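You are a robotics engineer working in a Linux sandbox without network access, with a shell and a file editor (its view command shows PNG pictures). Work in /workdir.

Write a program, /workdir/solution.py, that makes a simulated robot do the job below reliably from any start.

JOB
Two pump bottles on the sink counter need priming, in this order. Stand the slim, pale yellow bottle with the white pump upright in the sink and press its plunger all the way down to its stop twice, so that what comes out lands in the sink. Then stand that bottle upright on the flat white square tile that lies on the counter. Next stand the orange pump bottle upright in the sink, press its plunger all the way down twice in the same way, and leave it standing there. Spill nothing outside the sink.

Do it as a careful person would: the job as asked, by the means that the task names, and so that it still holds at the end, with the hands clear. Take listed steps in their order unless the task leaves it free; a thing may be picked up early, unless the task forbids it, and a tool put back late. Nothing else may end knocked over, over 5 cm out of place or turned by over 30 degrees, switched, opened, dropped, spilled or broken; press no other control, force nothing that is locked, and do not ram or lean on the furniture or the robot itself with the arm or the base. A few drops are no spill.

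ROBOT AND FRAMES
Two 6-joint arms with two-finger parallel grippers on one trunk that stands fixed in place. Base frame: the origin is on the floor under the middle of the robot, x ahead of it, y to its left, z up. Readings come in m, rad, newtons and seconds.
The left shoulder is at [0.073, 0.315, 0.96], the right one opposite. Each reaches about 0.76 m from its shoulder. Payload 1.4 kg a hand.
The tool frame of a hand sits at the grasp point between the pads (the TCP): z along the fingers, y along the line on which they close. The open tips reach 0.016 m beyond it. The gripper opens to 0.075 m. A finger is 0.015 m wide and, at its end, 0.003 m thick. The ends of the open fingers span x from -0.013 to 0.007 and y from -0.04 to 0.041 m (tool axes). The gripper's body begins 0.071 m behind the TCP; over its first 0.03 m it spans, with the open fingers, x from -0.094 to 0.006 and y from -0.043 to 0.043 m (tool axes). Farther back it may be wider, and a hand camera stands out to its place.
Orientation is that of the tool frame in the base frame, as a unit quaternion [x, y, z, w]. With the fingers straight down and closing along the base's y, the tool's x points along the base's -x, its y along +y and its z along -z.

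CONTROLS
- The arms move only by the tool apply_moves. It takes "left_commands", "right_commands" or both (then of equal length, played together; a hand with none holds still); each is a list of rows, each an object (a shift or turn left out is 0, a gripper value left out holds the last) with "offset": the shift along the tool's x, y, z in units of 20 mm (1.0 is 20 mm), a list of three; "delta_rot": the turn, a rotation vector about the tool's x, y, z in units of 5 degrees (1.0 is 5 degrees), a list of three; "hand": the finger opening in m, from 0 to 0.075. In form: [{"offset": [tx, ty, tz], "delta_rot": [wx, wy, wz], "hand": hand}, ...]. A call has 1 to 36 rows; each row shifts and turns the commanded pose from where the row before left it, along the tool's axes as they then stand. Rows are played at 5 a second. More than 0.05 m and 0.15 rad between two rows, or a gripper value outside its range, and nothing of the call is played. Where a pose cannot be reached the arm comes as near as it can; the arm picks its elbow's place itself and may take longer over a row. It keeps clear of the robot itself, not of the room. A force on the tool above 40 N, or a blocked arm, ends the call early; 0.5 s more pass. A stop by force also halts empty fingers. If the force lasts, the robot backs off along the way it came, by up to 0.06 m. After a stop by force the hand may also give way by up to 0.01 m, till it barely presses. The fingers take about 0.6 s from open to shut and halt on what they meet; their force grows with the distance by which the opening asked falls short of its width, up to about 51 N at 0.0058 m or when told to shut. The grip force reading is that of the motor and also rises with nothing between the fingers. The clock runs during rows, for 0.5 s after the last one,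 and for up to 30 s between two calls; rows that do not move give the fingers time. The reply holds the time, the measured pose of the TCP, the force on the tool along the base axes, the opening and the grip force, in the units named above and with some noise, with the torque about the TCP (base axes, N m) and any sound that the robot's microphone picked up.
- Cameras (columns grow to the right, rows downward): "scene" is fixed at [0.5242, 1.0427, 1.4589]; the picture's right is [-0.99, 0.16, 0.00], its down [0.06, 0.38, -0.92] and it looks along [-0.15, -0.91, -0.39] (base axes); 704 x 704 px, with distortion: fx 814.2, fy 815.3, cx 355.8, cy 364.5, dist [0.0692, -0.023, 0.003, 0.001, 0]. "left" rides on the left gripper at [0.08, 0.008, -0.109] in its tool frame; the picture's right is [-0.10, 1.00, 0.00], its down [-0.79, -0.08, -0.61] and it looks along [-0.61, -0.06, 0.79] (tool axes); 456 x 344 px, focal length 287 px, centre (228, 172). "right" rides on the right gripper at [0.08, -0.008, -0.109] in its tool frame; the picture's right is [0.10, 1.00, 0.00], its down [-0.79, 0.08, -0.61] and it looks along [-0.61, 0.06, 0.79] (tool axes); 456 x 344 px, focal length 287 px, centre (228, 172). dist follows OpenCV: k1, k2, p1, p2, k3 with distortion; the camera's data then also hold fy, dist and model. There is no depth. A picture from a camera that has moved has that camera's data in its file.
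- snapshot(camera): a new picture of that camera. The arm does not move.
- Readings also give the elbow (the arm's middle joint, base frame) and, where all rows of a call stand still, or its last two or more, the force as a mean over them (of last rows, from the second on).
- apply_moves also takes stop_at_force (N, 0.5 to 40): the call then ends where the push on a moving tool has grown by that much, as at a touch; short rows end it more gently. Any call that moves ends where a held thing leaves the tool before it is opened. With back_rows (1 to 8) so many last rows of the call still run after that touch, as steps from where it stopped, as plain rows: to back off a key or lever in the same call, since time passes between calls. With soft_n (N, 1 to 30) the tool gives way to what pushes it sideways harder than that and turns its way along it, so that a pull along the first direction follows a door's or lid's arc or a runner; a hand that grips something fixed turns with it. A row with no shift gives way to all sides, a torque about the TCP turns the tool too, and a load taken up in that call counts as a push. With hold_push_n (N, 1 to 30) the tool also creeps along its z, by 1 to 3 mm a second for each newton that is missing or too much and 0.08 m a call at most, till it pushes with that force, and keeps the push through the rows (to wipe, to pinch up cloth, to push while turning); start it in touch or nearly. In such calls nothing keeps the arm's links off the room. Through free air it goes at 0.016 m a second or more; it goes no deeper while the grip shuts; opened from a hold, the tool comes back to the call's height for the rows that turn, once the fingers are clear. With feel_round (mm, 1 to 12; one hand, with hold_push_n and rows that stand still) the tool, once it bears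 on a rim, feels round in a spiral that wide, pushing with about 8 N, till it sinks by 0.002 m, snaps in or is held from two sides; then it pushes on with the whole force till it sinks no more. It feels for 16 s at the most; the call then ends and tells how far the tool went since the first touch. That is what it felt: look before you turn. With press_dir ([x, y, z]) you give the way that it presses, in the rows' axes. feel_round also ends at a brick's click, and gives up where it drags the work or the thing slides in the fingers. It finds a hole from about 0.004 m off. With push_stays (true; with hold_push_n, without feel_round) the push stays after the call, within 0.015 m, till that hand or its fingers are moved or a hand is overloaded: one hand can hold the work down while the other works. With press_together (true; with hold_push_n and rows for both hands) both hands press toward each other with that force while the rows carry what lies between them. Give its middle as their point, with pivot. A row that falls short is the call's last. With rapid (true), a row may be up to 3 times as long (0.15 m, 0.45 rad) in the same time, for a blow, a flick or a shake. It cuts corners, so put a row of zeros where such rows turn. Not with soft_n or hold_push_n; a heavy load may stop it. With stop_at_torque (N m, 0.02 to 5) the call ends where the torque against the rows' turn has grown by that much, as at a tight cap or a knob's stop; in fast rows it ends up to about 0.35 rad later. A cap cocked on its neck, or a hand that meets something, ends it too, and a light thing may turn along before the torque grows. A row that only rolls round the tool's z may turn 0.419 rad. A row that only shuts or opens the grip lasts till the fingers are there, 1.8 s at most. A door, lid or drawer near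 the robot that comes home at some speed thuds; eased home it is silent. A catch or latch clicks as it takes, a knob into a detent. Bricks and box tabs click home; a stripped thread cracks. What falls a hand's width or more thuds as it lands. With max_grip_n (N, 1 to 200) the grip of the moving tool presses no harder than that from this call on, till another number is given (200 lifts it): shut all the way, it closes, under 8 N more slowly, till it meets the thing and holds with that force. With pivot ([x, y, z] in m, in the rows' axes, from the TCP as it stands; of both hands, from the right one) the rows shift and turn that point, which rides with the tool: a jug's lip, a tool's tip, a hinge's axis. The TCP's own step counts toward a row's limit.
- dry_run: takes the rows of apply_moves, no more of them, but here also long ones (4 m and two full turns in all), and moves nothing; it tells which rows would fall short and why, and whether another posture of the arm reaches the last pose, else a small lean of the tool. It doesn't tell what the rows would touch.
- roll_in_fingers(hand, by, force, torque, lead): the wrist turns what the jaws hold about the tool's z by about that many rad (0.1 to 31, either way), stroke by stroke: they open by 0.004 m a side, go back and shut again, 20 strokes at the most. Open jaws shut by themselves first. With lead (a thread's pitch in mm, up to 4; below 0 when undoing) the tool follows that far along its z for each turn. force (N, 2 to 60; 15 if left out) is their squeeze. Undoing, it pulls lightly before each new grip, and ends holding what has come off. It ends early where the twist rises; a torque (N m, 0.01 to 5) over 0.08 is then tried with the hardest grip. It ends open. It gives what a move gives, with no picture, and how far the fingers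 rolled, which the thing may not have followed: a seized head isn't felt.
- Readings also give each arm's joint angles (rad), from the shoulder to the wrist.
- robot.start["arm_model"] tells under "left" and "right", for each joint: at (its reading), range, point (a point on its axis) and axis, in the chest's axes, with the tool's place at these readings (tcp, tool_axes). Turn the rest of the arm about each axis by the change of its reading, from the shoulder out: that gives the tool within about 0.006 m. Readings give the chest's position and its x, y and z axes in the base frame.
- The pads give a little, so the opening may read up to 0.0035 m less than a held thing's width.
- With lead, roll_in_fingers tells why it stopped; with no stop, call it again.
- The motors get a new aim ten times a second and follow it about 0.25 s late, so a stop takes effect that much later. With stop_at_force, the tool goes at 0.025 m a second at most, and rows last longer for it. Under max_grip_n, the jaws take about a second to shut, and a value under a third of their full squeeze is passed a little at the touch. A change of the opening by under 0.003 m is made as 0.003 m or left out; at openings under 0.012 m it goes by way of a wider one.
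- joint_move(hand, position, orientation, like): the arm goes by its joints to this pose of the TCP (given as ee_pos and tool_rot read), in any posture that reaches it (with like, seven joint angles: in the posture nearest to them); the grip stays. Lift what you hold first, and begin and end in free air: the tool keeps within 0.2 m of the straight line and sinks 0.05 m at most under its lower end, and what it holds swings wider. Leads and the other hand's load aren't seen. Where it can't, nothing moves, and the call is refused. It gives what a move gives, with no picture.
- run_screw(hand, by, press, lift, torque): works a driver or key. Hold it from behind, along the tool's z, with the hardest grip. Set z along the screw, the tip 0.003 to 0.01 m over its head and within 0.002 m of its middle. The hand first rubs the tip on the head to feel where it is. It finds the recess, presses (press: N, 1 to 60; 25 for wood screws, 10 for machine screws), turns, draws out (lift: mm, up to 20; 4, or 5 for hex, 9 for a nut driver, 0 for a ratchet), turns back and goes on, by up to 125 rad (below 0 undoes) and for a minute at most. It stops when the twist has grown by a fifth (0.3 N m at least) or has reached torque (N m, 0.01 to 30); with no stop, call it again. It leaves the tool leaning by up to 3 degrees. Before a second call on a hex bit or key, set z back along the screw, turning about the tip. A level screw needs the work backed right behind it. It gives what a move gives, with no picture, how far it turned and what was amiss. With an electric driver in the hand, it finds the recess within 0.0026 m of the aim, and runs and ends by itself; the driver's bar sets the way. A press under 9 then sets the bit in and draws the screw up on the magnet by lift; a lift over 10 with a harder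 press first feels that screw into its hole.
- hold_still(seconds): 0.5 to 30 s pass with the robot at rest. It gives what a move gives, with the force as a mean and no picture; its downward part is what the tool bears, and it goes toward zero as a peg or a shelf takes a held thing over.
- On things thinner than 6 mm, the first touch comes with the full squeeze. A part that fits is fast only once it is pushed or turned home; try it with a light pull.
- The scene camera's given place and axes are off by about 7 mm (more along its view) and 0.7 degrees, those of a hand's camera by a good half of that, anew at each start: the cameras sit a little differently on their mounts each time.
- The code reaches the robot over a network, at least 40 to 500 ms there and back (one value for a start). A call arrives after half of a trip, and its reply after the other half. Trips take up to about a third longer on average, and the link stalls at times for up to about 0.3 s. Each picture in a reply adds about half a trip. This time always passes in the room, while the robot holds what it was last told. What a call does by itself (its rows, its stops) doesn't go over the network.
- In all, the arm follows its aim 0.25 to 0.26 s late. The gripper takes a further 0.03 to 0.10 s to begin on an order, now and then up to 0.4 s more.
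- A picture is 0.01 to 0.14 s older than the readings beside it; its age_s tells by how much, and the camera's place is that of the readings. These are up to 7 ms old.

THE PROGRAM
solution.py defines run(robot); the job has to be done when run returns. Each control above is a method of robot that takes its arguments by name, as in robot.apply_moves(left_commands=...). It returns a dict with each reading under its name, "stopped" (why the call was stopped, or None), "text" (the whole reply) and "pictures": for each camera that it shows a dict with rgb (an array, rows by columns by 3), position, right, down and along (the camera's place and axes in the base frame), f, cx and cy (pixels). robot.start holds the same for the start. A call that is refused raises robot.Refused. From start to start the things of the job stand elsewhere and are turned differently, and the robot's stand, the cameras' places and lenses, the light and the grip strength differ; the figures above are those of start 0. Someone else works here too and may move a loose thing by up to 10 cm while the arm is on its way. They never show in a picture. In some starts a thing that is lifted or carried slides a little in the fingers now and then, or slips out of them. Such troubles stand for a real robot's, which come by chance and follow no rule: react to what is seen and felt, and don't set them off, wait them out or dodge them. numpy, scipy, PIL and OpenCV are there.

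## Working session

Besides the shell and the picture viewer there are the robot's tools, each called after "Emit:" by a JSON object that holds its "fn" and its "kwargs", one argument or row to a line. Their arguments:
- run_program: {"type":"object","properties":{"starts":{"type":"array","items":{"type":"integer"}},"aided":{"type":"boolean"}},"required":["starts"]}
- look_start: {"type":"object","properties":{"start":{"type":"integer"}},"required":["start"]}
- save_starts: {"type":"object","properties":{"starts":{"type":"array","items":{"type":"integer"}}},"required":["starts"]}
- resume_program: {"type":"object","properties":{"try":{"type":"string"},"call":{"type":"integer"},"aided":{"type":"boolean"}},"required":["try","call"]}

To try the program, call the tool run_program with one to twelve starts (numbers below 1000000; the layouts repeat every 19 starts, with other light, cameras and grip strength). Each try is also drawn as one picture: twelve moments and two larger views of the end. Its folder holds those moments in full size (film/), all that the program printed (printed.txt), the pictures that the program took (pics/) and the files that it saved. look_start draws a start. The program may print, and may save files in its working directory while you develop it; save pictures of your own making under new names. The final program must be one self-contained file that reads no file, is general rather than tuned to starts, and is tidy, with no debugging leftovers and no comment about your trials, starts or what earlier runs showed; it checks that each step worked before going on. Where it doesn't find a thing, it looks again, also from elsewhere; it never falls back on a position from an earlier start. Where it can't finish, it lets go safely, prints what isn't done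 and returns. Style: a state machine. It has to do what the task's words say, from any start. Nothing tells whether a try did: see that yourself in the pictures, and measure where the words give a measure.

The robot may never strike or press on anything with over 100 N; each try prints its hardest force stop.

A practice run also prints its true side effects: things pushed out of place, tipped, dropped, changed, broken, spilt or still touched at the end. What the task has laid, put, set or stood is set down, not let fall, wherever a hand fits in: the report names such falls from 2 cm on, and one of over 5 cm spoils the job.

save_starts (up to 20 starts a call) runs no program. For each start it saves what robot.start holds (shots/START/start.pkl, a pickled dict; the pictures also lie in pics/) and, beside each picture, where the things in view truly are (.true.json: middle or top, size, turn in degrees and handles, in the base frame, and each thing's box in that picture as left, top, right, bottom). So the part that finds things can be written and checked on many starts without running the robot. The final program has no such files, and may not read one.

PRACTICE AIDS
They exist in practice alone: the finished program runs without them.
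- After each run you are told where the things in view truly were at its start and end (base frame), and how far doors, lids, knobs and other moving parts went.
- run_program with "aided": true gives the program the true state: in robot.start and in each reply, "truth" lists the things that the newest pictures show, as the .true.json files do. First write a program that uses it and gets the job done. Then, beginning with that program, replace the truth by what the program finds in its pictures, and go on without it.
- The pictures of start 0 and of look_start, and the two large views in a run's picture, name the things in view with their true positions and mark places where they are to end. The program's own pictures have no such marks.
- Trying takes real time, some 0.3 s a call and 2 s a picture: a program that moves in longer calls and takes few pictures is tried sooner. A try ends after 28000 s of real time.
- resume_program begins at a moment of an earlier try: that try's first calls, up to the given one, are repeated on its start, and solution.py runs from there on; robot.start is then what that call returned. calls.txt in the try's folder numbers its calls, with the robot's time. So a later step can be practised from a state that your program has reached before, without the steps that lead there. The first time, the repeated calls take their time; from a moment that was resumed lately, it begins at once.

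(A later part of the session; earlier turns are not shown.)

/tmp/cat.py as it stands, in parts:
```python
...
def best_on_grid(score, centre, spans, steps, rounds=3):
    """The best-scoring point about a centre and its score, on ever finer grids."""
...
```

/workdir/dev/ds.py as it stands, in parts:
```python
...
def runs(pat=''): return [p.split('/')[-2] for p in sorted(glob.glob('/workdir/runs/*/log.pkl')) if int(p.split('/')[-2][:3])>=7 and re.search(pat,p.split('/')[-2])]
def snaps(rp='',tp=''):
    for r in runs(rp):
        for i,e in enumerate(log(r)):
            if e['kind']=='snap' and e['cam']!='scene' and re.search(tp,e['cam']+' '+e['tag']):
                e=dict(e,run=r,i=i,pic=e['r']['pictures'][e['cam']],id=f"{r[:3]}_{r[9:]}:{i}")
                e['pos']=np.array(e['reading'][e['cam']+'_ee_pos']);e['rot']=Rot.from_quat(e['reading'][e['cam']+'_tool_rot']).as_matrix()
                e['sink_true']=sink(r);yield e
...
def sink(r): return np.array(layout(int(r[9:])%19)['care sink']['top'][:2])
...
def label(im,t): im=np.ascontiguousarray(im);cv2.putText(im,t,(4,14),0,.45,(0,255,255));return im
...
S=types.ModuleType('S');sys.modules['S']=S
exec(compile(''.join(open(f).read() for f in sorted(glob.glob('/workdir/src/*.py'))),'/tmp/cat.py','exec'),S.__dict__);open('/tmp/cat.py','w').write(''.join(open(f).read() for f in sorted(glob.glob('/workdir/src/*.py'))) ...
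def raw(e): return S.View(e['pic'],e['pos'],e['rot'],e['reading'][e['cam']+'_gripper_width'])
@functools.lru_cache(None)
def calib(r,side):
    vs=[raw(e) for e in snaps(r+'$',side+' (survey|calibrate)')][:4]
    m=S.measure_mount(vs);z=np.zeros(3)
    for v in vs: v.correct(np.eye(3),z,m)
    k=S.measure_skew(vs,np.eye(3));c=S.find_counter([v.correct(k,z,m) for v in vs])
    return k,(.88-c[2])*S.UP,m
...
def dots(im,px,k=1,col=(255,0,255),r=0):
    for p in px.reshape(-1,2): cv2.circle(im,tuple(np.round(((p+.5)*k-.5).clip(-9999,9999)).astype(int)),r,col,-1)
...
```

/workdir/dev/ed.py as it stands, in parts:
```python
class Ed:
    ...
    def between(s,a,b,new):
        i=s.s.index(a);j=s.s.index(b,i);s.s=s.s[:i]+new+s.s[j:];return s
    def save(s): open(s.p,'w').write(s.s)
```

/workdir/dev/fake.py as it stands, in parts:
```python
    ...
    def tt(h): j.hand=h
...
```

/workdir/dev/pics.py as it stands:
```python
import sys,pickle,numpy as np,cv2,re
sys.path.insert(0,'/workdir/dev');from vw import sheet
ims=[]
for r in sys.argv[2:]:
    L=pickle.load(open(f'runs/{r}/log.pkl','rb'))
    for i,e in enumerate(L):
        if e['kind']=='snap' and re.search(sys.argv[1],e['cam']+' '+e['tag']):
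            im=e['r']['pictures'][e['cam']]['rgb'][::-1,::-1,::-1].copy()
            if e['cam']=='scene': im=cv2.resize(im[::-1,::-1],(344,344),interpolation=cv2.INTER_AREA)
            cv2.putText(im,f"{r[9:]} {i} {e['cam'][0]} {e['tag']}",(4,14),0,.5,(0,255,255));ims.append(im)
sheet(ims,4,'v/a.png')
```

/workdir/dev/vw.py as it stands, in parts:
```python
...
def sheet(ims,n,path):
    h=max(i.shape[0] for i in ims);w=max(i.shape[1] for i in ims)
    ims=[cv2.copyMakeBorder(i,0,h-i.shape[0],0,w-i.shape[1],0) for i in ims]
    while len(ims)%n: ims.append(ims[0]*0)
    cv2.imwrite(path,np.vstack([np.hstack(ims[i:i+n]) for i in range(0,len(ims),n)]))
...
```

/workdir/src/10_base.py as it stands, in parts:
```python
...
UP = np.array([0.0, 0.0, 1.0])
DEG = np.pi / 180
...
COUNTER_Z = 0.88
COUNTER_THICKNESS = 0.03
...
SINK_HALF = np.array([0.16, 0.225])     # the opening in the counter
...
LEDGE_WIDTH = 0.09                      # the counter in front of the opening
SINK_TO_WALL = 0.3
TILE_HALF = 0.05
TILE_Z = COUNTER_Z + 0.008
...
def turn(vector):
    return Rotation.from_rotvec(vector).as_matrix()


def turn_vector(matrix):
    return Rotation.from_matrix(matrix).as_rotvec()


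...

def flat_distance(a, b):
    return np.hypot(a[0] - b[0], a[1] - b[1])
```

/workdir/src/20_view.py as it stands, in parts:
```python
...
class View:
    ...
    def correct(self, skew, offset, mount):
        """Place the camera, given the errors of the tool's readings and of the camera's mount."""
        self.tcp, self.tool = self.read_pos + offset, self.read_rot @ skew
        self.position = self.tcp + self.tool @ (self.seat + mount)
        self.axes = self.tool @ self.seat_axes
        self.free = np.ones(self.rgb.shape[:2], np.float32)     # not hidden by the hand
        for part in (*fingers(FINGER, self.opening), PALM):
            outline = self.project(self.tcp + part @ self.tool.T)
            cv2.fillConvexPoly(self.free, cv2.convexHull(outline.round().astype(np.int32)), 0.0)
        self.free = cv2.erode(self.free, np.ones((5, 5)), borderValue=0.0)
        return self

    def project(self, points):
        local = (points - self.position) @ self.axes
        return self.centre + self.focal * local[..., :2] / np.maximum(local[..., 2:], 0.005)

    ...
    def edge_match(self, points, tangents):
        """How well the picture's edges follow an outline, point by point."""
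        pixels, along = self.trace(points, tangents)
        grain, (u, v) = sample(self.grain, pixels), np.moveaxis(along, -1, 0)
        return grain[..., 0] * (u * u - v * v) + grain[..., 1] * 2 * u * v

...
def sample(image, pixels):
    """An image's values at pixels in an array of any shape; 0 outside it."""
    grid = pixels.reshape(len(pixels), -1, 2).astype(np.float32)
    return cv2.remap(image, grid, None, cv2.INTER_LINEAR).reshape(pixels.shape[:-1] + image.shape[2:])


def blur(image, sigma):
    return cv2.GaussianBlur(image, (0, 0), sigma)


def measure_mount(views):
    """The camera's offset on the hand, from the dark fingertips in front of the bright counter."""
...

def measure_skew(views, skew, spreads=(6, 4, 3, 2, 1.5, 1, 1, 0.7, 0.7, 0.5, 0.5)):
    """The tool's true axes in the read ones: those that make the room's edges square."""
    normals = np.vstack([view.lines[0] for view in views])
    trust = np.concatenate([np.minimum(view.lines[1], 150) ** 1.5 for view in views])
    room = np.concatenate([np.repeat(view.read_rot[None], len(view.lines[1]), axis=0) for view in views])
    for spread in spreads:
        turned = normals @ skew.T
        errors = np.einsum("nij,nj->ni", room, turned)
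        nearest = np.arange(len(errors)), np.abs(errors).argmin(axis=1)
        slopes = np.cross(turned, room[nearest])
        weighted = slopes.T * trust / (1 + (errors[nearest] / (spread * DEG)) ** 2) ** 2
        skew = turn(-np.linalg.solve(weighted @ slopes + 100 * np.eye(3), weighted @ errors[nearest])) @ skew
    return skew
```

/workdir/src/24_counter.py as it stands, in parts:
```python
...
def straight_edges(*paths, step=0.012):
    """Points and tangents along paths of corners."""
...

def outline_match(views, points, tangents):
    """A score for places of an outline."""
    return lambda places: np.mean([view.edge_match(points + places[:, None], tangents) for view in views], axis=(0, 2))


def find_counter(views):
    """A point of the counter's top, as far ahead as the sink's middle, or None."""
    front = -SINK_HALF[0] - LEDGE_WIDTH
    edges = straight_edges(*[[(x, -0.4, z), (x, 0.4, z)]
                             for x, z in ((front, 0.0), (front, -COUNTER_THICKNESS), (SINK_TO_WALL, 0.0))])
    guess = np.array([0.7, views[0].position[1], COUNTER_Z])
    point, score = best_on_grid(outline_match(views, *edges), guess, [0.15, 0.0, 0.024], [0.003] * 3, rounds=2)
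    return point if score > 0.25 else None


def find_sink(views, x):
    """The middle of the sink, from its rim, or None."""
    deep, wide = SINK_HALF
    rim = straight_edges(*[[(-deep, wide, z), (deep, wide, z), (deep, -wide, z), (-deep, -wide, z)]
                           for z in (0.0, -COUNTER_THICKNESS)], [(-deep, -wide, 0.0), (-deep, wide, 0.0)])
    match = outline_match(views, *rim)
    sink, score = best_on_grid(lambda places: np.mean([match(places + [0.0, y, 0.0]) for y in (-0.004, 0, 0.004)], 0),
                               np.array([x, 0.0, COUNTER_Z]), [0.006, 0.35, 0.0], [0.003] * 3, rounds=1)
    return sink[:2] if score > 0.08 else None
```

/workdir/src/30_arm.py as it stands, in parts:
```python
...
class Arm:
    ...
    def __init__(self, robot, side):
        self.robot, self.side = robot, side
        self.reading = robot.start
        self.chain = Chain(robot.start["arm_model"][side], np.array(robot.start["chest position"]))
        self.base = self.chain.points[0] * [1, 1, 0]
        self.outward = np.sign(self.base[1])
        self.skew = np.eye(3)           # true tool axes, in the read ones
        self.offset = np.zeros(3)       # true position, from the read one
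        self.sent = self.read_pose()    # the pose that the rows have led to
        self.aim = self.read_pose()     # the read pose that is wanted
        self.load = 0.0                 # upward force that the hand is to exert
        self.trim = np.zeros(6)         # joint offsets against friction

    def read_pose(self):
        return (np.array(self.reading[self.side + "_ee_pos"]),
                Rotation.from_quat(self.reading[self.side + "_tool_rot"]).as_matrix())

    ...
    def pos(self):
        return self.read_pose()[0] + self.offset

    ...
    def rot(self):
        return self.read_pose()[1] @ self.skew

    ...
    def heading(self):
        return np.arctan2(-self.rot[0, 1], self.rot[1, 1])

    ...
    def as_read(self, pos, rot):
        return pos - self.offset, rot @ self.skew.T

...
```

```bash
cd /workdir && cat >> src/24_counter.py <<'E'
def find_tile(views, sink, near=None):
    """The middle of the tile's top: a square that is whiter than the counter on all sides. Or None."""
    step = 0.003
    corner = np.array([sink[0] - SINK_HALF[0] - LEDGE_WIDTH + 0.008, -0.8, TILE_Z - 0.003])
    ground = corner + step * np.moveaxis(np.mgrid[:130, :533, :1], 0, -1)[:, :, 0].swapaxes(0, 1)
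    slopes, trust = 0.0, 1e-9
    for view in views:
        pixels = view.project(ground)
        distance = np.linalg.norm(ground - view.position, axis=-1, keepdims=True)
        weight = cv2.erode(sample(view.free, pixels), np.ones((5, 5)))[..., None] / distance ** 3
        slope = np.dstack(np.gradient(blur(sample(np.log(view.rgb[..., 2] + 12), pixels), 1.0))[::-1])
        slopes, trust = slopes + weight * slope / (np.linalg.norm(slope, axis=-1, keepdims=True) + 0.008), trust + weight
    slopes = (slopes / trust).astype(np.float32)
    slopes[np.all(np.abs(ground[..., :2] - sink) < SINK_HALF + 0.006, axis=-1)] = 0.0

    def score(poses):
        angles = poses[:, 2:] + np.arange(4) * np.pi / 2
        outward = np.stack([np.cos(angles), np.sin(angles)], axis=-1)[:, :, None]
        along = outward[..., ::-1] * [-1, 1] * np.linspace(-0.85, 0.85, 7)[:, None]
        border = poses[:, None, None, :2] + TILE_HALF * (outward + along)
        return -(sample(slopes, (border - corner[:2]) / step) * outward).sum(axis=-1).mean(axis=(1, 2))

    centre, spans = ([corner[0] + 0.19, 0.0], [0.16, 0.75]) if near is None else (near[:2], [0.12, 0.12])
    pose, best = best_on_grid(score, np.r_[centre, 0.0], [*spans, 45 * DEG], [0.005, 0.005, 9 * DEG])
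    return np.r_[pose[:2], TILE_Z], best


E
cat > dev/tt.py <<'E'
import sys,time;sys.path.insert(0,'/workdir/dev');from ds import *
for r in runs(sys.argv[1]):
    es=list(snaps(r+'$','survey'));vs=[view(e) for e in es];t0=time.time();n=len(vs)//2
    cs=[S.find_counter(vs[:n]),S.find_counter(vs[n:])]
    k=S.find_sink(vs,(cs[0][0]+cs[1][0])/2);t1=time.time()
    T=np.array(es[-1]['truth']['white swatch tile']['centre'][:2]);t,sc=S.find_tile(vs,k);t2=time.time()
    o=f"{r} off{calib(r,'left')[1][2]*1000:3.0f},{calib(r,'right')[1][2]*1000:3.0f} sink{((k-sink(r))*1000).round()} {t1-t0:.1f}s tile{((t[:2]-T)*1000).round()} {sc:.2f} {t2-t1:.1f}s"
    for v in(vs[:n],vs[n:]):
        t,sc=S.find_tile(v,k);o+=f" | {((t[:2]-T)*1000).round()} {sc:.2f}"
    o+=' false %.2f'%max(S.find_tile(vs,k,np.array([.52,y]))[1] for y in(.35,.55,T[1]-.22,T[1]+.22))
    print(o)
E
python dev/tt.py ''
```

```text
007_start2 off  4,  2 sink[ 0. -7.] 0.7s tile[-8.  4.] 0.53 0.4s | [157. 993.] 0.52 | [-8.  4.] 0.56 false 0.31
007_start22 off-11,  4 sink[-5. -2.] 0.6s tile[ 3. -1.] 0.84 0.4s | [  3. -13.] 0.55 | [1. 2.] 0.86 false 0.41
008_start19 off  4,  2 sink[-2. -2.] 0.7s tile[6. 2.] 0.67 0.4s | [ 8. -4.] 0.50 | [6. 2.] 0.67 false 0.40
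008_start22 off-10,  4 sink[-4. -5.] 0.7s tile[2. 2.] 0.82 0.4s | [  0. -18.] 0.58 | [1. 2.] 0.86 false 0.40
008_start24 off  4, -1 sink[-2. -2.] 0.6s tile[ 1. -0.] 0.85 0.3s | [ 7. -8.] 0.82 | [0. 1.] 0.88 false 0.45
008_start30 off -3, -3 sink[-5. -2.] 0.6s tile[ 3. -1.] 0.56 0.3s | [  6. -12.] 0.66 | [-0. -0.] 0.60 false 0.48
009_start39 off  0,  7 sink[2. 0.] 0.9s tile[ 6. -3.] 0.84 0.4s | [102. 726.] 0.43 | [ 6. -3.] 0.84 false 0.42
009_start42 off 10,  0 sink[2. 7.] 0.8s tile[ 3. -2.] 0.69 0.4s | [ 12. -18.] 0.56 | [ 3. -2.] 0.72 false 0.46
009_start44 off -2,  0 sink[ 0. -2.] 0.9s tile[ 3. -0.] 0.79 0.4s | [157. 944.] 0.54 | [ 3. -0.] 0.80 false 0.54
009_start45 off  3,  1 sink[-4.  6.] 0.9s tile[ 3. -0.] 0.84 0.4s | [ 106. 1024.] 0.54 | [ 3. -0.] 0.87 false 0.53
009_start46 off  6, -6 sink[-4.  4.] 0.8s tile[4. 2.] 0.58 0.3s | [11. -1.] 0.76 | [4. 2.] 0.57 false 0.43Traceback (most recent call last):
  File "/workdir/dev/tt.py", line 3, in <module>
    es=list(snaps(r+'$','survey'));vs=[view(e) for e in es];t0=time.time();n=len(vs)//2
                                       ~~~~^^^
  File "/workdir/dev/ds.py", line 35, in view
    def view(e): return raw(e).correct(*((e['skew'],e['offset'],e['mount']) if e.get('mount') is not None and e['mount'].any() else calib(e['run'],e['cam'])))
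                                                                                                                                    ~~~~~^^^^^^^^^^^^^^^^^^^
  File "/workdir/dev/ds.py", line 34, in calib
    return k,(.88-c[2])*S.UP,m
                  ~^^^
TypeError: 'NoneType' object is not subscriptable
```

```bash
cd /workdir && cat > dev/tc.py <<'E'
import sys,time;sys.path.insert(0,'/workdir/dev');from ds import *
for r in runs(sys.argv[1]):
  o=r
  for side in('left','right'):
    vs=[raw(e) for e in snaps(r+'$',side+' (survey|calibrate)')][:4]
    m=S.measure_mount(vs);z=np.zeros(3)
    for v in vs: v.correct(np.eye(3),z,m)
    k=S.measure_skew(vs,np.eye(3));c=S.find_counter([v.correct(k,z,m) for v in vs])
    ks=[S.turn_vector(S.measure_skew([v],k,(1,1,.7,.5,.5)))*57.3 for v in vs]
    o+=f" | m{(m*1000).round()} k{(S.turn_vector(k)*57.3).round(1)} sd{np.std(ks,0).round(1)} c{None if c is None else c[[0,2]].round(3)}"
  print(o)
E
python dev/tc.py 009; python dev/pics.py survey 009_start47 007_start2
```

```text
009_start39 | m[-5.  1.  3.] k[-0.2  0.1  4.7] sd[0.2 0.3 0.2] c[0.64 0.88] | m[-5.  1.  2.] k[ 0.9 -0.2  7.3] sd[0.6 0.1 0.3] c[0.644 0.873]
009_start42 | m[-3. -1. -1.] k[ 0.3 -1.6  2.4] sd[0.5 0.3 0.2] c[0.647 0.87 ] | m[-0.  1.  2.] k[ 1.3  0.4 -1.4] sd[0.5 0.2 0.2] c[0.641 0.88 ]
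009_start44 | m[-1. -2. -2.] k[-0.4  5.5  0.2] sd[0.2 0.1 0.3] c[0.644 0.882] | m[-6.  4.  4.] k[ 0.3 -1.5 -2.6] sd[0.5 0.2 0.1] c[0.641 0.88 ]
009_start45 | m[-0. -2. -7.] k[-1.3 -3.7 -1.2] sd[0.1 0.2 0.1] c[0.641 0.877] | m[1. 1. 9.] k[-0.6 -0.   2.2] sd[0.4 0.1 0.1] c[0.642 0.879]
009_start46 | m[-3.  4. -3.] k[ 0.5 -4.2 -2.6] sd[0.3 0.2 0.1] c[0.642 0.874] | m[-3. -3.  3.] k[-0.7  2.5  1.2] sd[0.5 0.1 0.1] c[0.64  0.886]
009_start47 | m[-6. -0.  6.] k[ 0.9  0.3 -1. ] sd[0.5 0.4 0.2] c[0.648 0.871] | m[-1. -3. -0.] k[-0.7 -6.8  0.9] sd[0.2 0.2 0.1] cNone
009_start48 | m[ 3. -2. -1.] k[ 1.7  2.4 -1.4] sd[0.2 0.1 0.1] c[0.692 0.882] | m[ 6. -3.  2.] k[ 1.4 -0.5 -0.3] sd[0.4 0.2 0.2] c[0.691 0.879]
009_start50 | m[-2.  0. -1.] k[0.6 3.5 2.6] sd[0.3 0.1 0.1] c[0.692 0.883] | m[ 0. -4. -4.] k[ 0.2 -4.3  0.1] sd[0.2 0.1 0. ] c[0.694 0.872]
009_start51 | m[-2.  4. -3.] k[ 0.1  3.8 -1.3] sd[0.5 0.1 0.1] c[0.692 0.882] | m[1. 0. 5.] k[-1.3 -0.4  1.1] sd[0.3 0.2 0.1] c[0.692 0.879]
009_start52 | m[ 8. -1. -6.] k[-1.5  2.6 -1.2] sd[0.2 0.1 0.1] c[0.688 0.888] | m[ 5.  1. -3.] k[0.7 2.1 0. ] sd[0.4 0.2 0.2] c[0.689 0.885]
009_start53 | m[-1.  2.  3.] k[-0.9  3.2  0.8] sd[0.4 0.2 0.3] c[0.649 0.868] | m[-1. -1.  0.] k[-0.1  5.3 -3.3] sd[0.6 0.2 0.2] c[0.641 0.888]
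009_start55 | m[-3.  4.  1.] k[ 0.6  0.7 -1.5] sd[0.3 0.2 0.1] c[0.641 0.881] | m[-3. -1.  2.] k[ 1.1  5.6 -3.1] sd[0.2 0.2 0.2] c[0.636 0.901]
```

View /workdir/v/a.png

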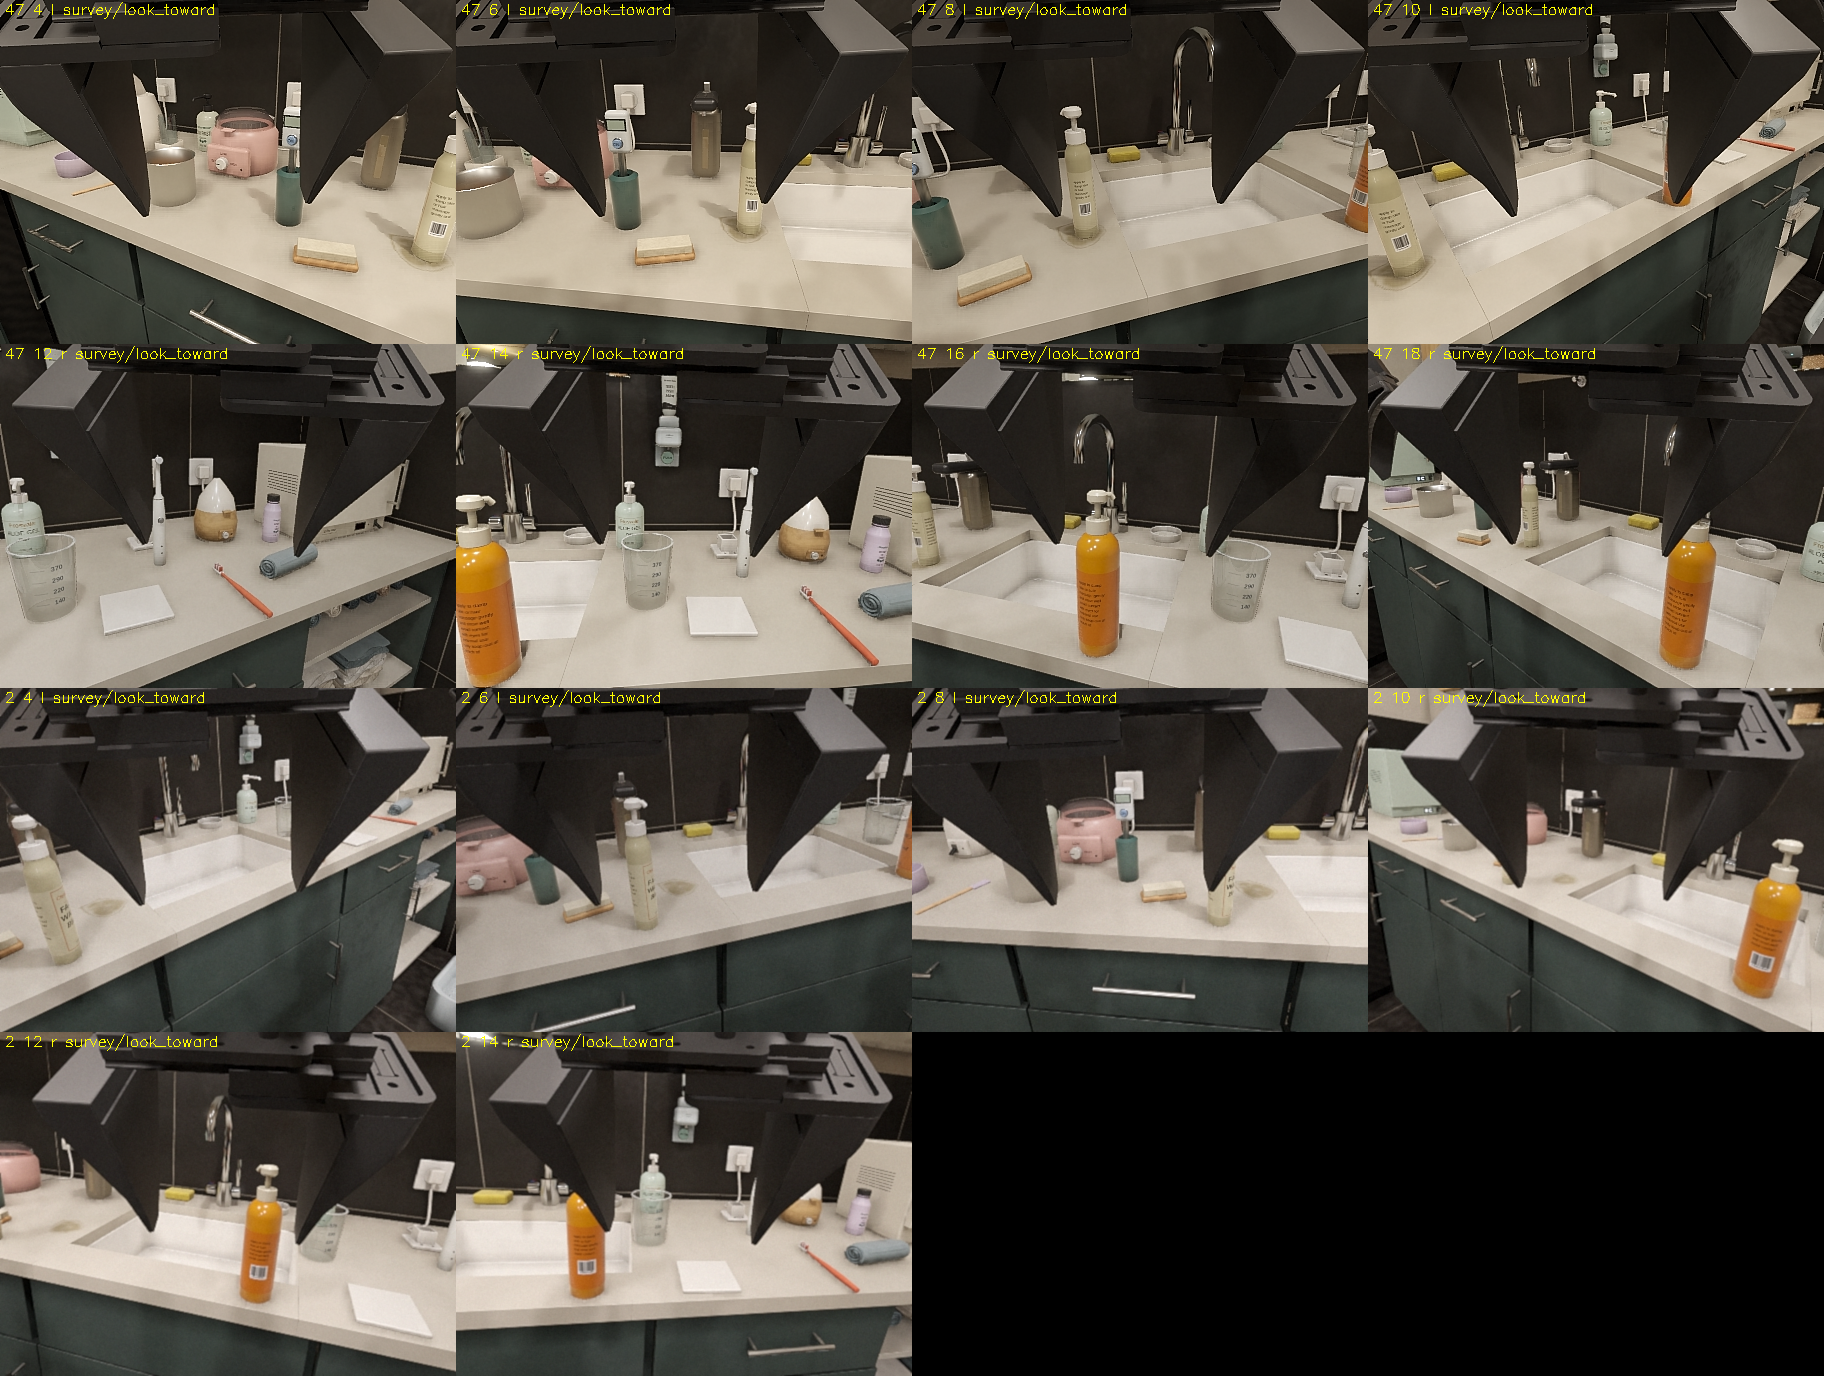

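```bash
cd /workdir && python - <<'E'
import sys;sys.path.insert(0,'/workdir/dev');from ed import Ed
Ed('src/24_counter.py').between("def outline_match","def find_counter",'''def outline_match(views, points, tangents):
    """A score for places of an outline: the share of its visible part that lies on edges."""
    def score(places):
        outlines = points + places[:, None]
        found = sum(view.edge_match(outlines, tangents).mean(axis=1) for view in views)
        seen = sum(sample(view.free, view.project(outlines)).mean(axis=1) for view in views)
        return found / (seen + 0.2)
    return score


''').between("def find_tile","    centre, spans =",'''def whiteness_slopes(views, ground):
    """On a grid of places on the counter: the way in which it gets whiter, of a length from 0 to 1."""
    slopes, trust = 0.0, 1e-9
    for view in views:
        pixels = view.project(ground)
        distance = np.linalg.norm(ground - view.position, axis=-1, keepdims=True)
        weight = cv2.erode(sample(view.free, pixels), np.ones((5, 5)))[..., None] / distance ** 3
        slope = np.dstack(np.gradient(blur(sample(np.log(view.rgb[..., 2] + 12), pixels), 1.0))[::-1])
        slopes = slopes + weight * slope / (np.linalg.norm(slope, axis=-1, keepdims=True) + 0.008)
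        trust = trust + weight
    return (slopes / trust).astype(np.float32)


def find_tile(views, sink, near=None):
    """The middle of the tile's top: a plain square that is whiter than the counter on all sides. Or None."""
    step = 0.003
    corner = np.array([sink[0] - SINK_HALF[0] - LEDGE_WIDTH + 0.008, -0.8, TILE_Z - 0.003])
    ground = corner + step * np.dstack(np.meshgrid(np.arange(130), np.arange(533), 0))
    slopes = whiteness_slopes(views, ground)
    slopes[np.all(np.abs(ground[..., :2] - sink) < SINK_HALF + 0.006, axis=-1)] = 0.0

    def score(poses):
        angles = poses[:, 2:] + np.arange(4) * np.pi / 2
        outward = np.stack([np.cos(angles), np.sin(angles)], axis=-1)[:, :, None]
        square = TILE_HALF * (outward + outward[..., ::-1] * [-1, 1] * np.linspace(-0.85, 0.85, 7)[:, None])
        border, inside = (sample(slopes, (poses[:, None, None, :2] + size * square - corner[:2]) / step)
                          for size in (1.0, 0.6))
        sides = -(border * outward).sum(axis=-1).mean(axis=2)
        return np.sort(sides, axis=1) @ [0.25, 0.35, 0.25, 0.15] - np.linalg.norm(inside, axis=-1).mean(axis=(1, 2)) / 2

''').save()
Ed('src/20_view.py').sub("spreads=(6, 4, 3,","spreads=(8, 6, 4, 3,").save()
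E
python dev/tt.py ''
```

```text
007_start2 off  4,  2 sink[ 0. -7.] 0.8s tile[-8.  4.] 0.46 0.5s | [ 71. 548.] 0.30 | [-8.  4.] 0.49 false 0.17
007_start22 off-11,  3 sink[-5. -5.] 0.8s tile[1. 2.] 0.73 0.6s | [  3. -13.] 0.38 | [0. 2.] 0.77 false 0.32
008_start19 off  3,  2 sink[-2. -2.] 0.8s tile[6. 2.] 0.60 0.5s | [ 7. -0.] 0.42 | [6. 2.] 0.60 false 0.25
008_start22 off-10,  4 sink[-4. -5.] 0.8s tile[2. 2.] 0.72 0.6s | [  2. -17.] 0.39 | [1. 2.] 0.76 false 0.32
008_start24 off  4, -2 sink[-2. -2.] 0.8s tile[-0. -0.] 0.74 0.6s | [ 8. -9.] 0.69 | [-2.  1.] 0.77 false 0.29
008_start30 off -3, -2 sink[-5. -2.] 0.8s tile[ 4. -1.] 0.51 0.5s | [  6. -12.] 0.46 | [ 3. -0.] 0.55 false 0.27
009_start39 off  0,  7 sink[2. 0.] 1.0s tile[ 6. -3.] 0.78 0.6s | [ 66. 499.] 0.28 | [ 6. -3.] 0.78 false 0.28
009_start42 off 10, -1 sink[4. 7.] 1.0s tile[ 2. -2.] 0.58 0.6s | [ 14. -15.] 0.39 | [ 2. -2.] 0.60 false 0.26
009_start44 off -4,  1 sink[-0. -2.] 1.0s tile[3. 0.] 0.75 0.6s | [131. 758.] 0.32 | [3. 0.] 0.76 false 0.32
009_start45 off  3,  1 sink[-4.  6.] 0.9s tile[ 3. -0.] 0.75 0.5s | [ 33. 587.] 0.31 | [ 3. -0.] 0.78 false 0.26
009_start46 off  6, -6 sink[-4.  7.] 0.9s tile[4. 2.] 0.49 0.6s | [12. -1.] 0.68 | [4. 2.] 0.47 false 0.23
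009_start47 off  8,  5 sink[  3. -14.] 0.9s tile[-3. 14.] 0.43 0.6s | [ 15. -36.] 0.28 | [-3. 14.] 0.44 false 0.26
009_start48 off -2,  1 sink[-1. -2.] 1.0s tile[1. 1.] 0.47 0.6s | [104. 691.] 0.30 | [1. 1.] 0.49 false 0.30
009_start50 off -3,  4 sink[-2. -7.] 1.0s tile[-0.  4.] 0.59 0.6s | [  80. 1019.] 0.29 | [0. 4.] 0.61 false 0.28
009_start51 off -2,  1 sink[-2. -1.] 1.0s tile[ 3. -2.] 0.74 0.6s | [  99. 1073.] 0.28 | [ 3. -2.] 0.74 false 0.28
009_start52 off -8, -6 sink[-8. -5.] 1.0s tile[-0.  4.] 0.50 0.6s | [ -1. -14.] 0.29 | [-1.  4.] 0.51 false 0.19
009_start53 off 12, -8 sink[ 6. 26.] 1.0s tile[ 3. 10.] 0.35 0.6s | [30.  1.] 0.31 | [ 3. 10.] 0.37 false 0.21
009_start55 off -1,-21 sink[-4. -2.] 1.0s tile[ -2. -17.] 0.33 0.6s | [  33. 1052.] 0.30 | [ -2. -17.] 0.35 false 0.30
```

```bash
cd /workdir && python - <<'E'
import sys;sys.path.insert(0,'/workdir/dev');from ed import Ed
Ed('src/24_counter.py').between("def outline_match","def find_sink",'''def outline_match(views, outline, places, drifts=0.0):
    """The share of an outline's visible part that lies on edges, at some places and with the hand adrift sideways."""
    points, tangents = outline
    found = seen = 0.0
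    for view in views:
        outlines = points + (places - drifts * view.tool[:, 1])[:, None]
        found = found + view.edge_match(outlines, tangents).mean(axis=1)
        seen = seen + sample(view.free, view.project(outlines)).mean(axis=1)
    return found / (seen + 0.2)


def find_counter(views):
    """From one hand's views: the x of the sink's middle and the hand's offset that make them agree. Or None."""
    front = -SINK_HALF[0] - LEDGE_WIDTH
    edges = straight_edges(*[[(x, views[0].position[1] + y, z) for y in (-0.4, 0.4)]
                             for x, z in ((front, 0.0), (front, -COUNTER_THICKNESS), (SINK_TO_WALL, 0.0))], step=0.025)
    (x, drift, z), score = best_on_grid(lambda grid: outline_match(views, edges, grid * [1, 0, 1], grid[:, 1:2]),
                                        np.array([0.7, 0.0, COUNTER_Z]), [0.15, 0.024, 0.027], [0.003, 0.006, 0.003])
    print(round(score,2),end=' ')
    return (x, np.array([0.0, drift, COUNTER_Z - z])) if score > 0.25 else None


''').between("    match = outline_match(views, *rim)","    return sink[:2]",'''    sink, score = best_on_grid(lambda grid: sum(outline_match(views, rim, grid + [0, y, 0]) for y in (-0.003, 0.003)) / 2,
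                               np.array([x, 0.0, COUNTER_Z]), [0.006, 0.35, 0.0], [0.003] * 3, rounds=1)
    print(round(score,2),end=' ')
''').save()
Ed('src/20_view.py').sub("        self.tcp, self.tool = self.read_pos + offset, self.read_rot @ skew\n","        self.tool = self.read_rot @ skew\n        self.tcp = self.read_pos + turn(heading_of(self.tool) * UP) @ offset\n").save()
Ed('src/10_base.py').sub("def flat_distance","def heading_of(rot):\n    return np.arctan2(-rot[0, 1], rot[1, 1])\n\n\ndef flat_distance").save()
Ed('src/30_arm.py').sub("return np.arctan2(-self.rot[0, 1], self.rot[1, 1])","return heading_of(self.rot)").sub("self.read_pose()[0] + self.offset","self.read_pose()[0] + turn(self.heading * UP) @ self.offset").sub("return pos - self.offset,","return pos - turn(heading_of(rot) * UP) @ self.offset,").sub("# true position, from the read one","# true position from the read one: ahead, to the left and up").save()
Ed('dev/ds.py').sub("return k,(.88-c[2])*S.UP,m","SX[r,side]=c[0]\n    return k,c[1],m").sub("def raw(e)","SX={}\ndef raw(e)").save()
Ed('dev/tt.py').sub("    cs=[S.find_counter(vs[:n]),S.find_counter(vs[n:])]\n","").sub("(cs[0][0]+cs[1][0])/2","(SX[r,'left']+SX[r,'right'])/2").sub("""off{calib(r,'left')[1][2]*1000:3.0f},{calib(r,'right')[1][2]*1000:3.0f}""","""off{(calib(r,'left')[1][1:]*1000).round()},{(calib(r,'right')[1][1:]*1000).round()} dx{(SX[r,'left']-SX[r,'right'])*1000:.0f}""").save()
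E
python dev/tt.py ''
```

```text
0.68 0.65 0.28 007_start2 off[1. 1.],[5. 1.] dx9 sink[-12.  -4.] 0.5s tile[-8.  9.] 0.66 0.6s | [ 6. -8.] 0.30 | [-8.  9.] 0.70 false 0.17
0.67 0.63 0.31 007_start22 off[ -3. -13.],[-3.  4.] dx-3 sink[-5. -8.] 0.4s tile[ 3. -3.] 0.75 0.5s | [ -1. -12.] 0.38 | [ 3. -3.] 0.77 false 0.31
0.68 0.69 0.29 008_start19 off[-2.  4.],[-1.  1.] dx1 sink[-3. -5.] 0.4s tile[4. 1.] 0.58 0.5s | [ 9. -5.] 0.43 | [4. 2.] 0.58 false 0.22
0.64 0.63 0.31 008_start22 off[ -5. -11.],[-6.  0.] dx3 sink[ -6. -11.] 0.4s tile[-3. -4.] 0.70 0.5s | [ -1. -21.] 0.38 | [-4. -4.] 0.75 false 0.32
0.65 0.65 0.29 008_start24 off[3. 4.],[-4.  0.] dx3 sink[-1. -2.] 0.4s tile[ 3. -4.] 0.78 0.5s | [ 8. -6.] 0.69 | [ 2. -4.] 0.78 false 0.28
0.66 0.58 0.25 008_start30 off[-7. -2.],[-4. -7.] dx6 sink[-4. -8.] 0.4s tile[-4. -4.] 0.42 0.5s | [  3. -20.] 0.40 | [-4. -4.] 0.48 false 0.27
0.65 0.67 0.3 009_start39 off[ 2. -0.],[4. 4.] dx-3 sink[-4.  3.] 0.6s tile[3. 2.] 0.81 0.5s | [ 65. 498.] 0.28 | [3. 2.] 0.81 false 0.28
0.64 0.64 0.27 009_start42 off[-3. 10.],[-1. -0.] dx6 sink[2. 7.] 0.5s tile[ 2. -3.] 0.60 0.5s | [ 11. -19.] 0.40 | [ 2. -3.] 0.63 false 0.26
0.66 0.64 0.22 009_start44 off[-2. -1.],[-1.  3.] dx2 sink[ 2. -2.] 0.5s tile[ 5. -1.] 0.75 0.5s | [136. 757.] 0.31 | [ 5. -1.] 0.76 false 0.31
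0.65 0.65 0.29 009_start45 off[1. 4.],[1. 3.] dx-2 sink[1. 9.] 0.5s tile[6. 0.] 0.75 0.5s | [103.  68.] 0.28 | [6. 0.] 0.78 false 0.27
0.61 0.6 0.11 009_start46 off[ -4. -16.],[ 1. -5.] dx-20 sink[-8. 10.] 0.5s tile[5. 3.] 0.49 0.5s | [-20.  49.] 0.41 | [5. 3.] 0.52 false 0.23
0.65 0.51 0.26 009_start47 off[-3.  8.],[0. 5.] dx9 sink[  3. -14.] 0.5s tile[-3. 14.] 0.43 0.5s | [ 13. -37.] 0.28 | [-3. 14.] 0.44 false 0.26
0.63 0.69 0.27 009_start48 off[-5. -4.],[-6.  2.] dx-2 sink[-4. -8.] 0.5s tile[ 4. -4.] 0.51 0.6s | [101. 685.] 0.31 | [ 4. -4.] 0.53 false 0.31
0.67 0.65 0.3 009_start50 off[-1. -3.],[-2.  5.] dx2 sink[-4. -7.] 0.5s tile[1. 1.] 0.58 0.5s | [  80. 1017.] 0.29 | [1. 2.] 0.61 false 0.28
0.64 0.68 0.29 009_start51 off[4. 0.],[2. 0.] dx3 sink[1. 2.] 0.6s tile[ 4. -0.] 0.73 0.6s | [ 101. 1079.] 0.28 | [ 4. -0.] 0.73 false 0.27
0.69 0.67 0.32 009_start52 off[ 2. -8.],[-7. -5.] dx0 sink[-7. -8.] 0.6s tile[ 1. -4.] 0.52 0.6s | [  1. -14.] 0.29 | [ 1. -4.] 0.53 false 0.19
0.7 0.6 0.16 009_start53 off[ 2. 13.],[ 0. -8.] dx10 sink[ 7. 17.] 0.5s tile[ 4. 10.] 0.35 0.5s | [32.  0.] 0.30 | [ 4. 10.] 0.36 false 0.22
0.67 0.57 0.18 009_start55 off[-4. -1.],[  2. -20.] dx4 sink[-3. -5.] 0.5s tile[ -1. -17.] 0.37 0.5s | [  34. 1044.] 0.30 | [ -1. -16.] 0.38 false 0.30
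```

```bash
cd /workdir && cat > dev/tr.py <<'E'
import sys,time;sys.path.insert(0,'/workdir/dev');from ds import *
ims=[]
for r in runs(sys.argv[1]):
    es=list(snaps(r+'$',sys.argv[2]))
    for e in es:
        v=view(e);t=es[-1]['truth']['white swatch tile'];T=np.array(t['centre'])+[0,0,.004]
        g=T-.001*np.dstack([*np.mgrid[-110:110,-110:110],np.zeros((220,220))])
        im=S.sample(v.rgb,v.project(g)).astype(np.uint8)[:,:,::-1].copy()
        a=np.radians(t['yaw'])+np.pi/4+np.arange(4)*np.pi/2;dots(im,110-70.7*np.c_[np.sin(a),np.cos(a)],1,(255,0,255),2)
        ims.append(label(im,e['id']));print(t['size'],end='')
sheet(ims,8,'v/a.png')
E
python dev/tr.py '009.*(46|47|48|52|53|55)' 'right survey'
```

```text
0.6 [0.1, 0.1, 0.008][0.1, 0.1, 0.008][0.1, 0.1, 0.008][0.1, 0.1, 0.008]0.51 [0.1, 0.1, 0.008][0.1, 0.1, 0.008][0.1, 0.1, 0.008][0.1, 0.1, 0.008]0.69 [0.1, 0.1, 0.008][0.1, 0.1, 0.008][0.1, 0.1, 0.008][0.1, 0.1, 0.008]0.67 [0.1, 0.1, 0.008][0.1, 0.1, 0.008][0.1, 0.1, 0.008][0.1, 0.1, 0.008]0.6 [0.1, 0.1, 0.008][0.1, 0.1, 0.008][0.1, 0.1, 0.008][0.1, 0.1, 0.008]0.57 [0.1, 0.1, 0.008][0.1, 0.1, 0.008][0.1, 0.1, 0.008][0.1, 0.1, 0.008]
```

View /workdir/v/a.png

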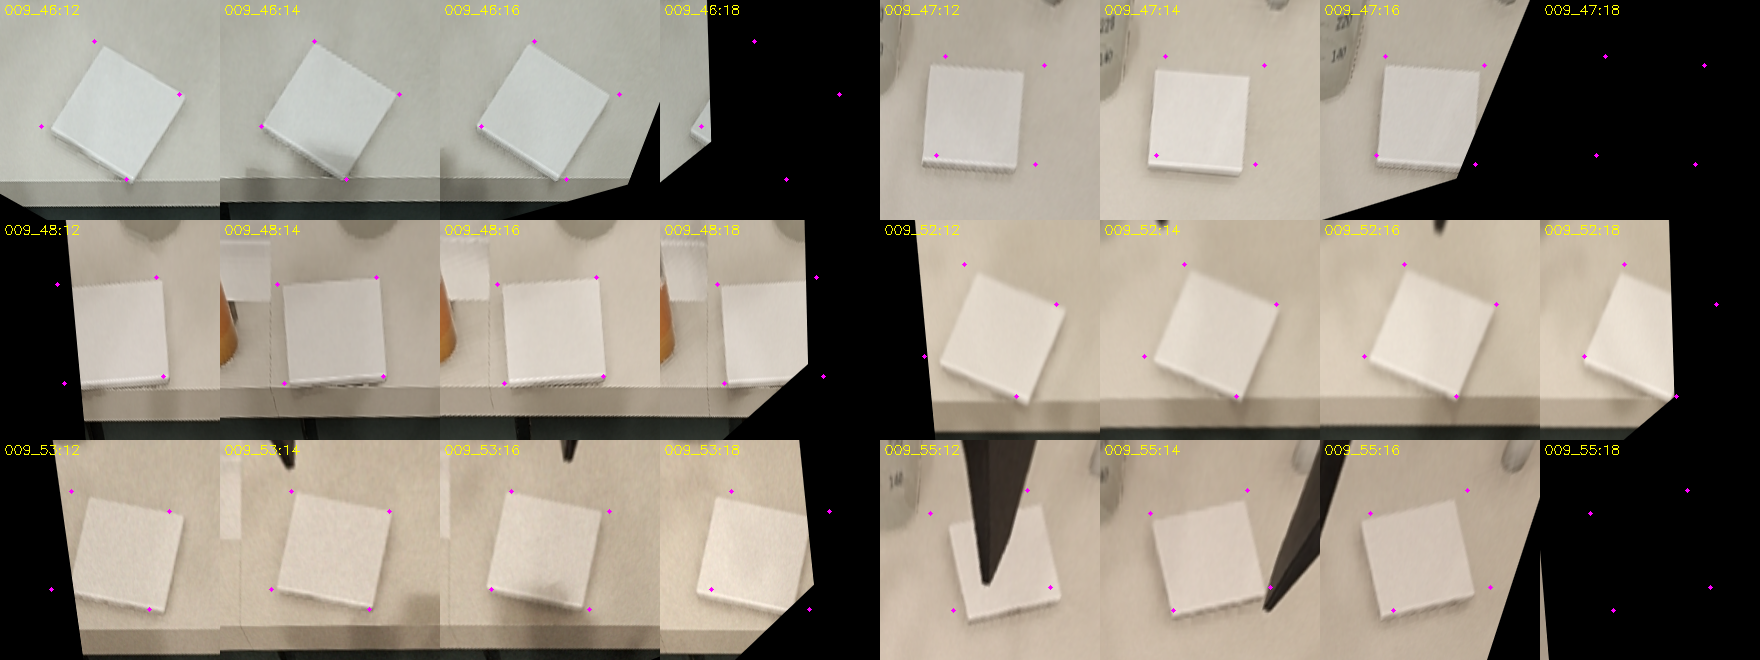

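```bash
cd /workdir && cat > dev/to.py <<'E'
import sys,time;sys.path.insert(0,'/workdir/dev');from ds import *
from scipy.optimize import minimize
from multiprocessing import Pool
def job(a):
    r,side=a
    es=list(snaps(r+'$',side+' survey'))[:4];vs=[raw(e) for e in es];k,off,m=calib(r,side);K=np.r_[sink(r),.88];d,w=S.SINK_HALF
    t=list(snaps(r+'$','survey'))[-1]['truth']['white swatch tile'];a=np.radians(t['yaw'])+np.pi/4+np.arange(5)*np.pi/2
    tile=np.array(t['centre'])+np.c_[.0707*np.cos(a),.0707*np.sin(a),a*0+.002]-K
    o=S.straight_edges(*[[(x,y,z) for y in(-.7,.7)] for x,z in((-.25,0),(-.25,-.03),(.3,0))],*[[(-d,w,z),(d,w,z),(d,-w,z),(-d,-w,z)] for z in(0,-.03)]*2,[(-d,-w,0),(-d,w,0)],tile,tile,step=.02)
    for v in vs: v.correct(k,np.zeros(3),m)
    sc=lambda g:sum(S.outline_match([v],o,K-g@S.turn(S.heading_of(v.tool)*S.UP).T) for v in vs)/len(vs)
    b,s=S.best_on_grid(sc,np.zeros(3),[.045,.021,.03],[.003]*3)
    q=np.array(es[1]['reading'][side+'_joint angles'])
    return r,side,S.turn_vector(k)*57.3,m*1000,b*1000,s,q
R=Pool(4).map(job,[(r,s) for r in runs('') for s in('left','right')]);print()
for r,s,k,m,b,sc,q in R: print(r[4:],s[0],k.round(1),m.round(),b.round(),round(sc,2))
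pickle.dump(R,open('/tmp/to.pkl','wb'))
A=np.array([np.r_[x[2],x[3],1] for x in R]);B=np.array([x[4] for x in R]);c=np.linalg.lstsq(A,B,rcond=None)[0];print(c.round(2),B.std(0),(B-A@c).std(0))
E
nproc; python dev/to.py
```

```text
2
0.68 0.65 0.67 0.65 0.67 0.64 0.63 0.69 0.67 0.63 0.68 0.69 0.6 0.65 0.51 0.6 0.67 0.57 0.65 0.66 0.58 0.65 0.65 0.61 0.69 0.67 0.7 
start2 l [1.4 0.3 1.7] [-5. -5.  2.] [6. 6. 0.] 0.36
start2 r [ 0.5 -5.4 -1. ] [ 3. -2. -5.] [12.  5.  2.] 0.39
start22 l [ 2.8  3.2 -1.7] [-11.  -2.  10.] [  6.  -6. -12.] 0.31
start22 r [-0.7 -3.3 -3.9] [-5.  3. 10.] [6. 1. 2.] 0.39
start19 l [ 0.  -1.1 -0. ] [ 3. -0. -3.] [7. 1. 0.] 0.41
start19 r [ 1.5  2.4 -1.8] [-8. -2.  6.] [ 4. -1.  1.] 0.3
start22 l [ 2.8  3.1 -1.7] [-12.  -2.  11.] [  6.  -6. -12.] 0.3
start22 r [-0.7 -3.3 -3.9] [-5.  3. 10.] [6. 0. 2.] 0.38
start24 l [-1.9 -2.5 -2.2] [-2. -4.  3.] [5. 3. 2.] 0.39
start24 r [ 1.1 -1.2 -1.7] [-1. -2. -1.] [ 7. -2. -1.] 0.34
start30 l [3.1 1.4 0.1] [ 1. -3.  1.] [ 7. -7. -5.] 0.34
start30 r [-0.  -1.2 -2.8] [-3. -3.  4.] [ 6.  1. -3.] 0.34
start39 l [-0.2  0.1  4.7] [-5.  1.  3.] [ 8.  2. -3.] 0.3
start39 r [ 0.9 -0.2  7.3] [-5.  1.  2.] [3. 5. 4.] 0.34
start42 l [ 0.3 -1.6  2.4] [-3. -1. -1.] [ 2. -3.  6.] 0.32
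start42 r [ 1.3  0.4 -1.4] [-0.  1.  2.] [ 8.  1. -5.] 0.3
start44 l [-0.4  5.5  0.2] [-1. -2. -2.] [ 4. -2. -6.] 0.3
start44 r [ 0.3 -1.5 -2.6] [-6.  4.  4.] [4. 1. 0.] 0.31
start45 l [-1.3 -3.7 -1.2] [-0. -2. -7.] [ 1. -2.  5.] 0.31
start45 r [-0.6 -0.   2.2] [1. 1. 9.] [ 9.  0. -5.] 0.34
start46 l [ 0.5 -4.2 -2.6] [-3.  4. -3.] [ 5. -5.  4.] 0.3
start46 r [-0.7  2.5  1.2] [-3. -3.  3.] [ 8.  0. -9.] 0.23
start47 l [ 0.9  0.3 -1. ] [-6. -0.  6.] [ 4. -1.  1.] 0.31
start47 r [-0.7 -6.8  0.9] [-1. -3. -0.] [0. 3. 9.] 0.26
start48 l [ 1.7  2.4 -1.4] [ 3. -2. -1.] [ 9. -4. -7.] 0.31
start48 r [ 1.4 -0.5 -0.3] [ 6. -3.  2.] [ 7. -2. -2.] 0.34
start50 l [0.6 3.5 2.6] [-2.  0. -1.] [ 4. -2. -4.] 0.29
start50 r [ 0.2 -4.3  0.1] [ 0. -4. -4.] [ 5. -2.  5.] 0.36
start51 l [ 0.1  3.8 -1.3] [-2.  4. -3.] [ 4.  6. -3.] 0.32
start51 r [-1.3 -0.4  1.1] [1. 0. 5.] [ 9.  3. -4.] 0.35
start52 l [-1.5  2.6 -1.2] [ 8. -1. -6.] [ 10.   5. -10.] 0.34
start52 r [0.7 2.1 0. ] [ 5.  1. -3.] [ 5. -2. -4.] 0.31
start53 l [-0.9  3.2  0.8] [-1.  2.  3.] [-2. -1.  9.] 0.3
start53 r [-0.1  5.3 -3.3] [-1. -1.  0.] [  9.   0. -13.] 0.24
start55 l [ 0.6  0.7 -1.5] [-3.  4.  1.] [ 9. -4. -5.] 0.28
start55 r [ 1.1  5.6 -3.1] [-3. -1.  2.] [-31.  -2.  21.] 0.21
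[[ 0.61 -1.47 -0.67]
 [-0.58 -0.07 -0.77]
 [ 0.34  0.31  0.08]
 [ 0.51 -0.01 -0.36]
 [ 0.15 -0.08  0.12]
 [ 0.32 -0.02 -0.34]
 [ 5.32  0.37 -0.69]] [6.64757426 3.29310863 6.6444589 ] [6.22956836 2.65261833 5.93377168]
```

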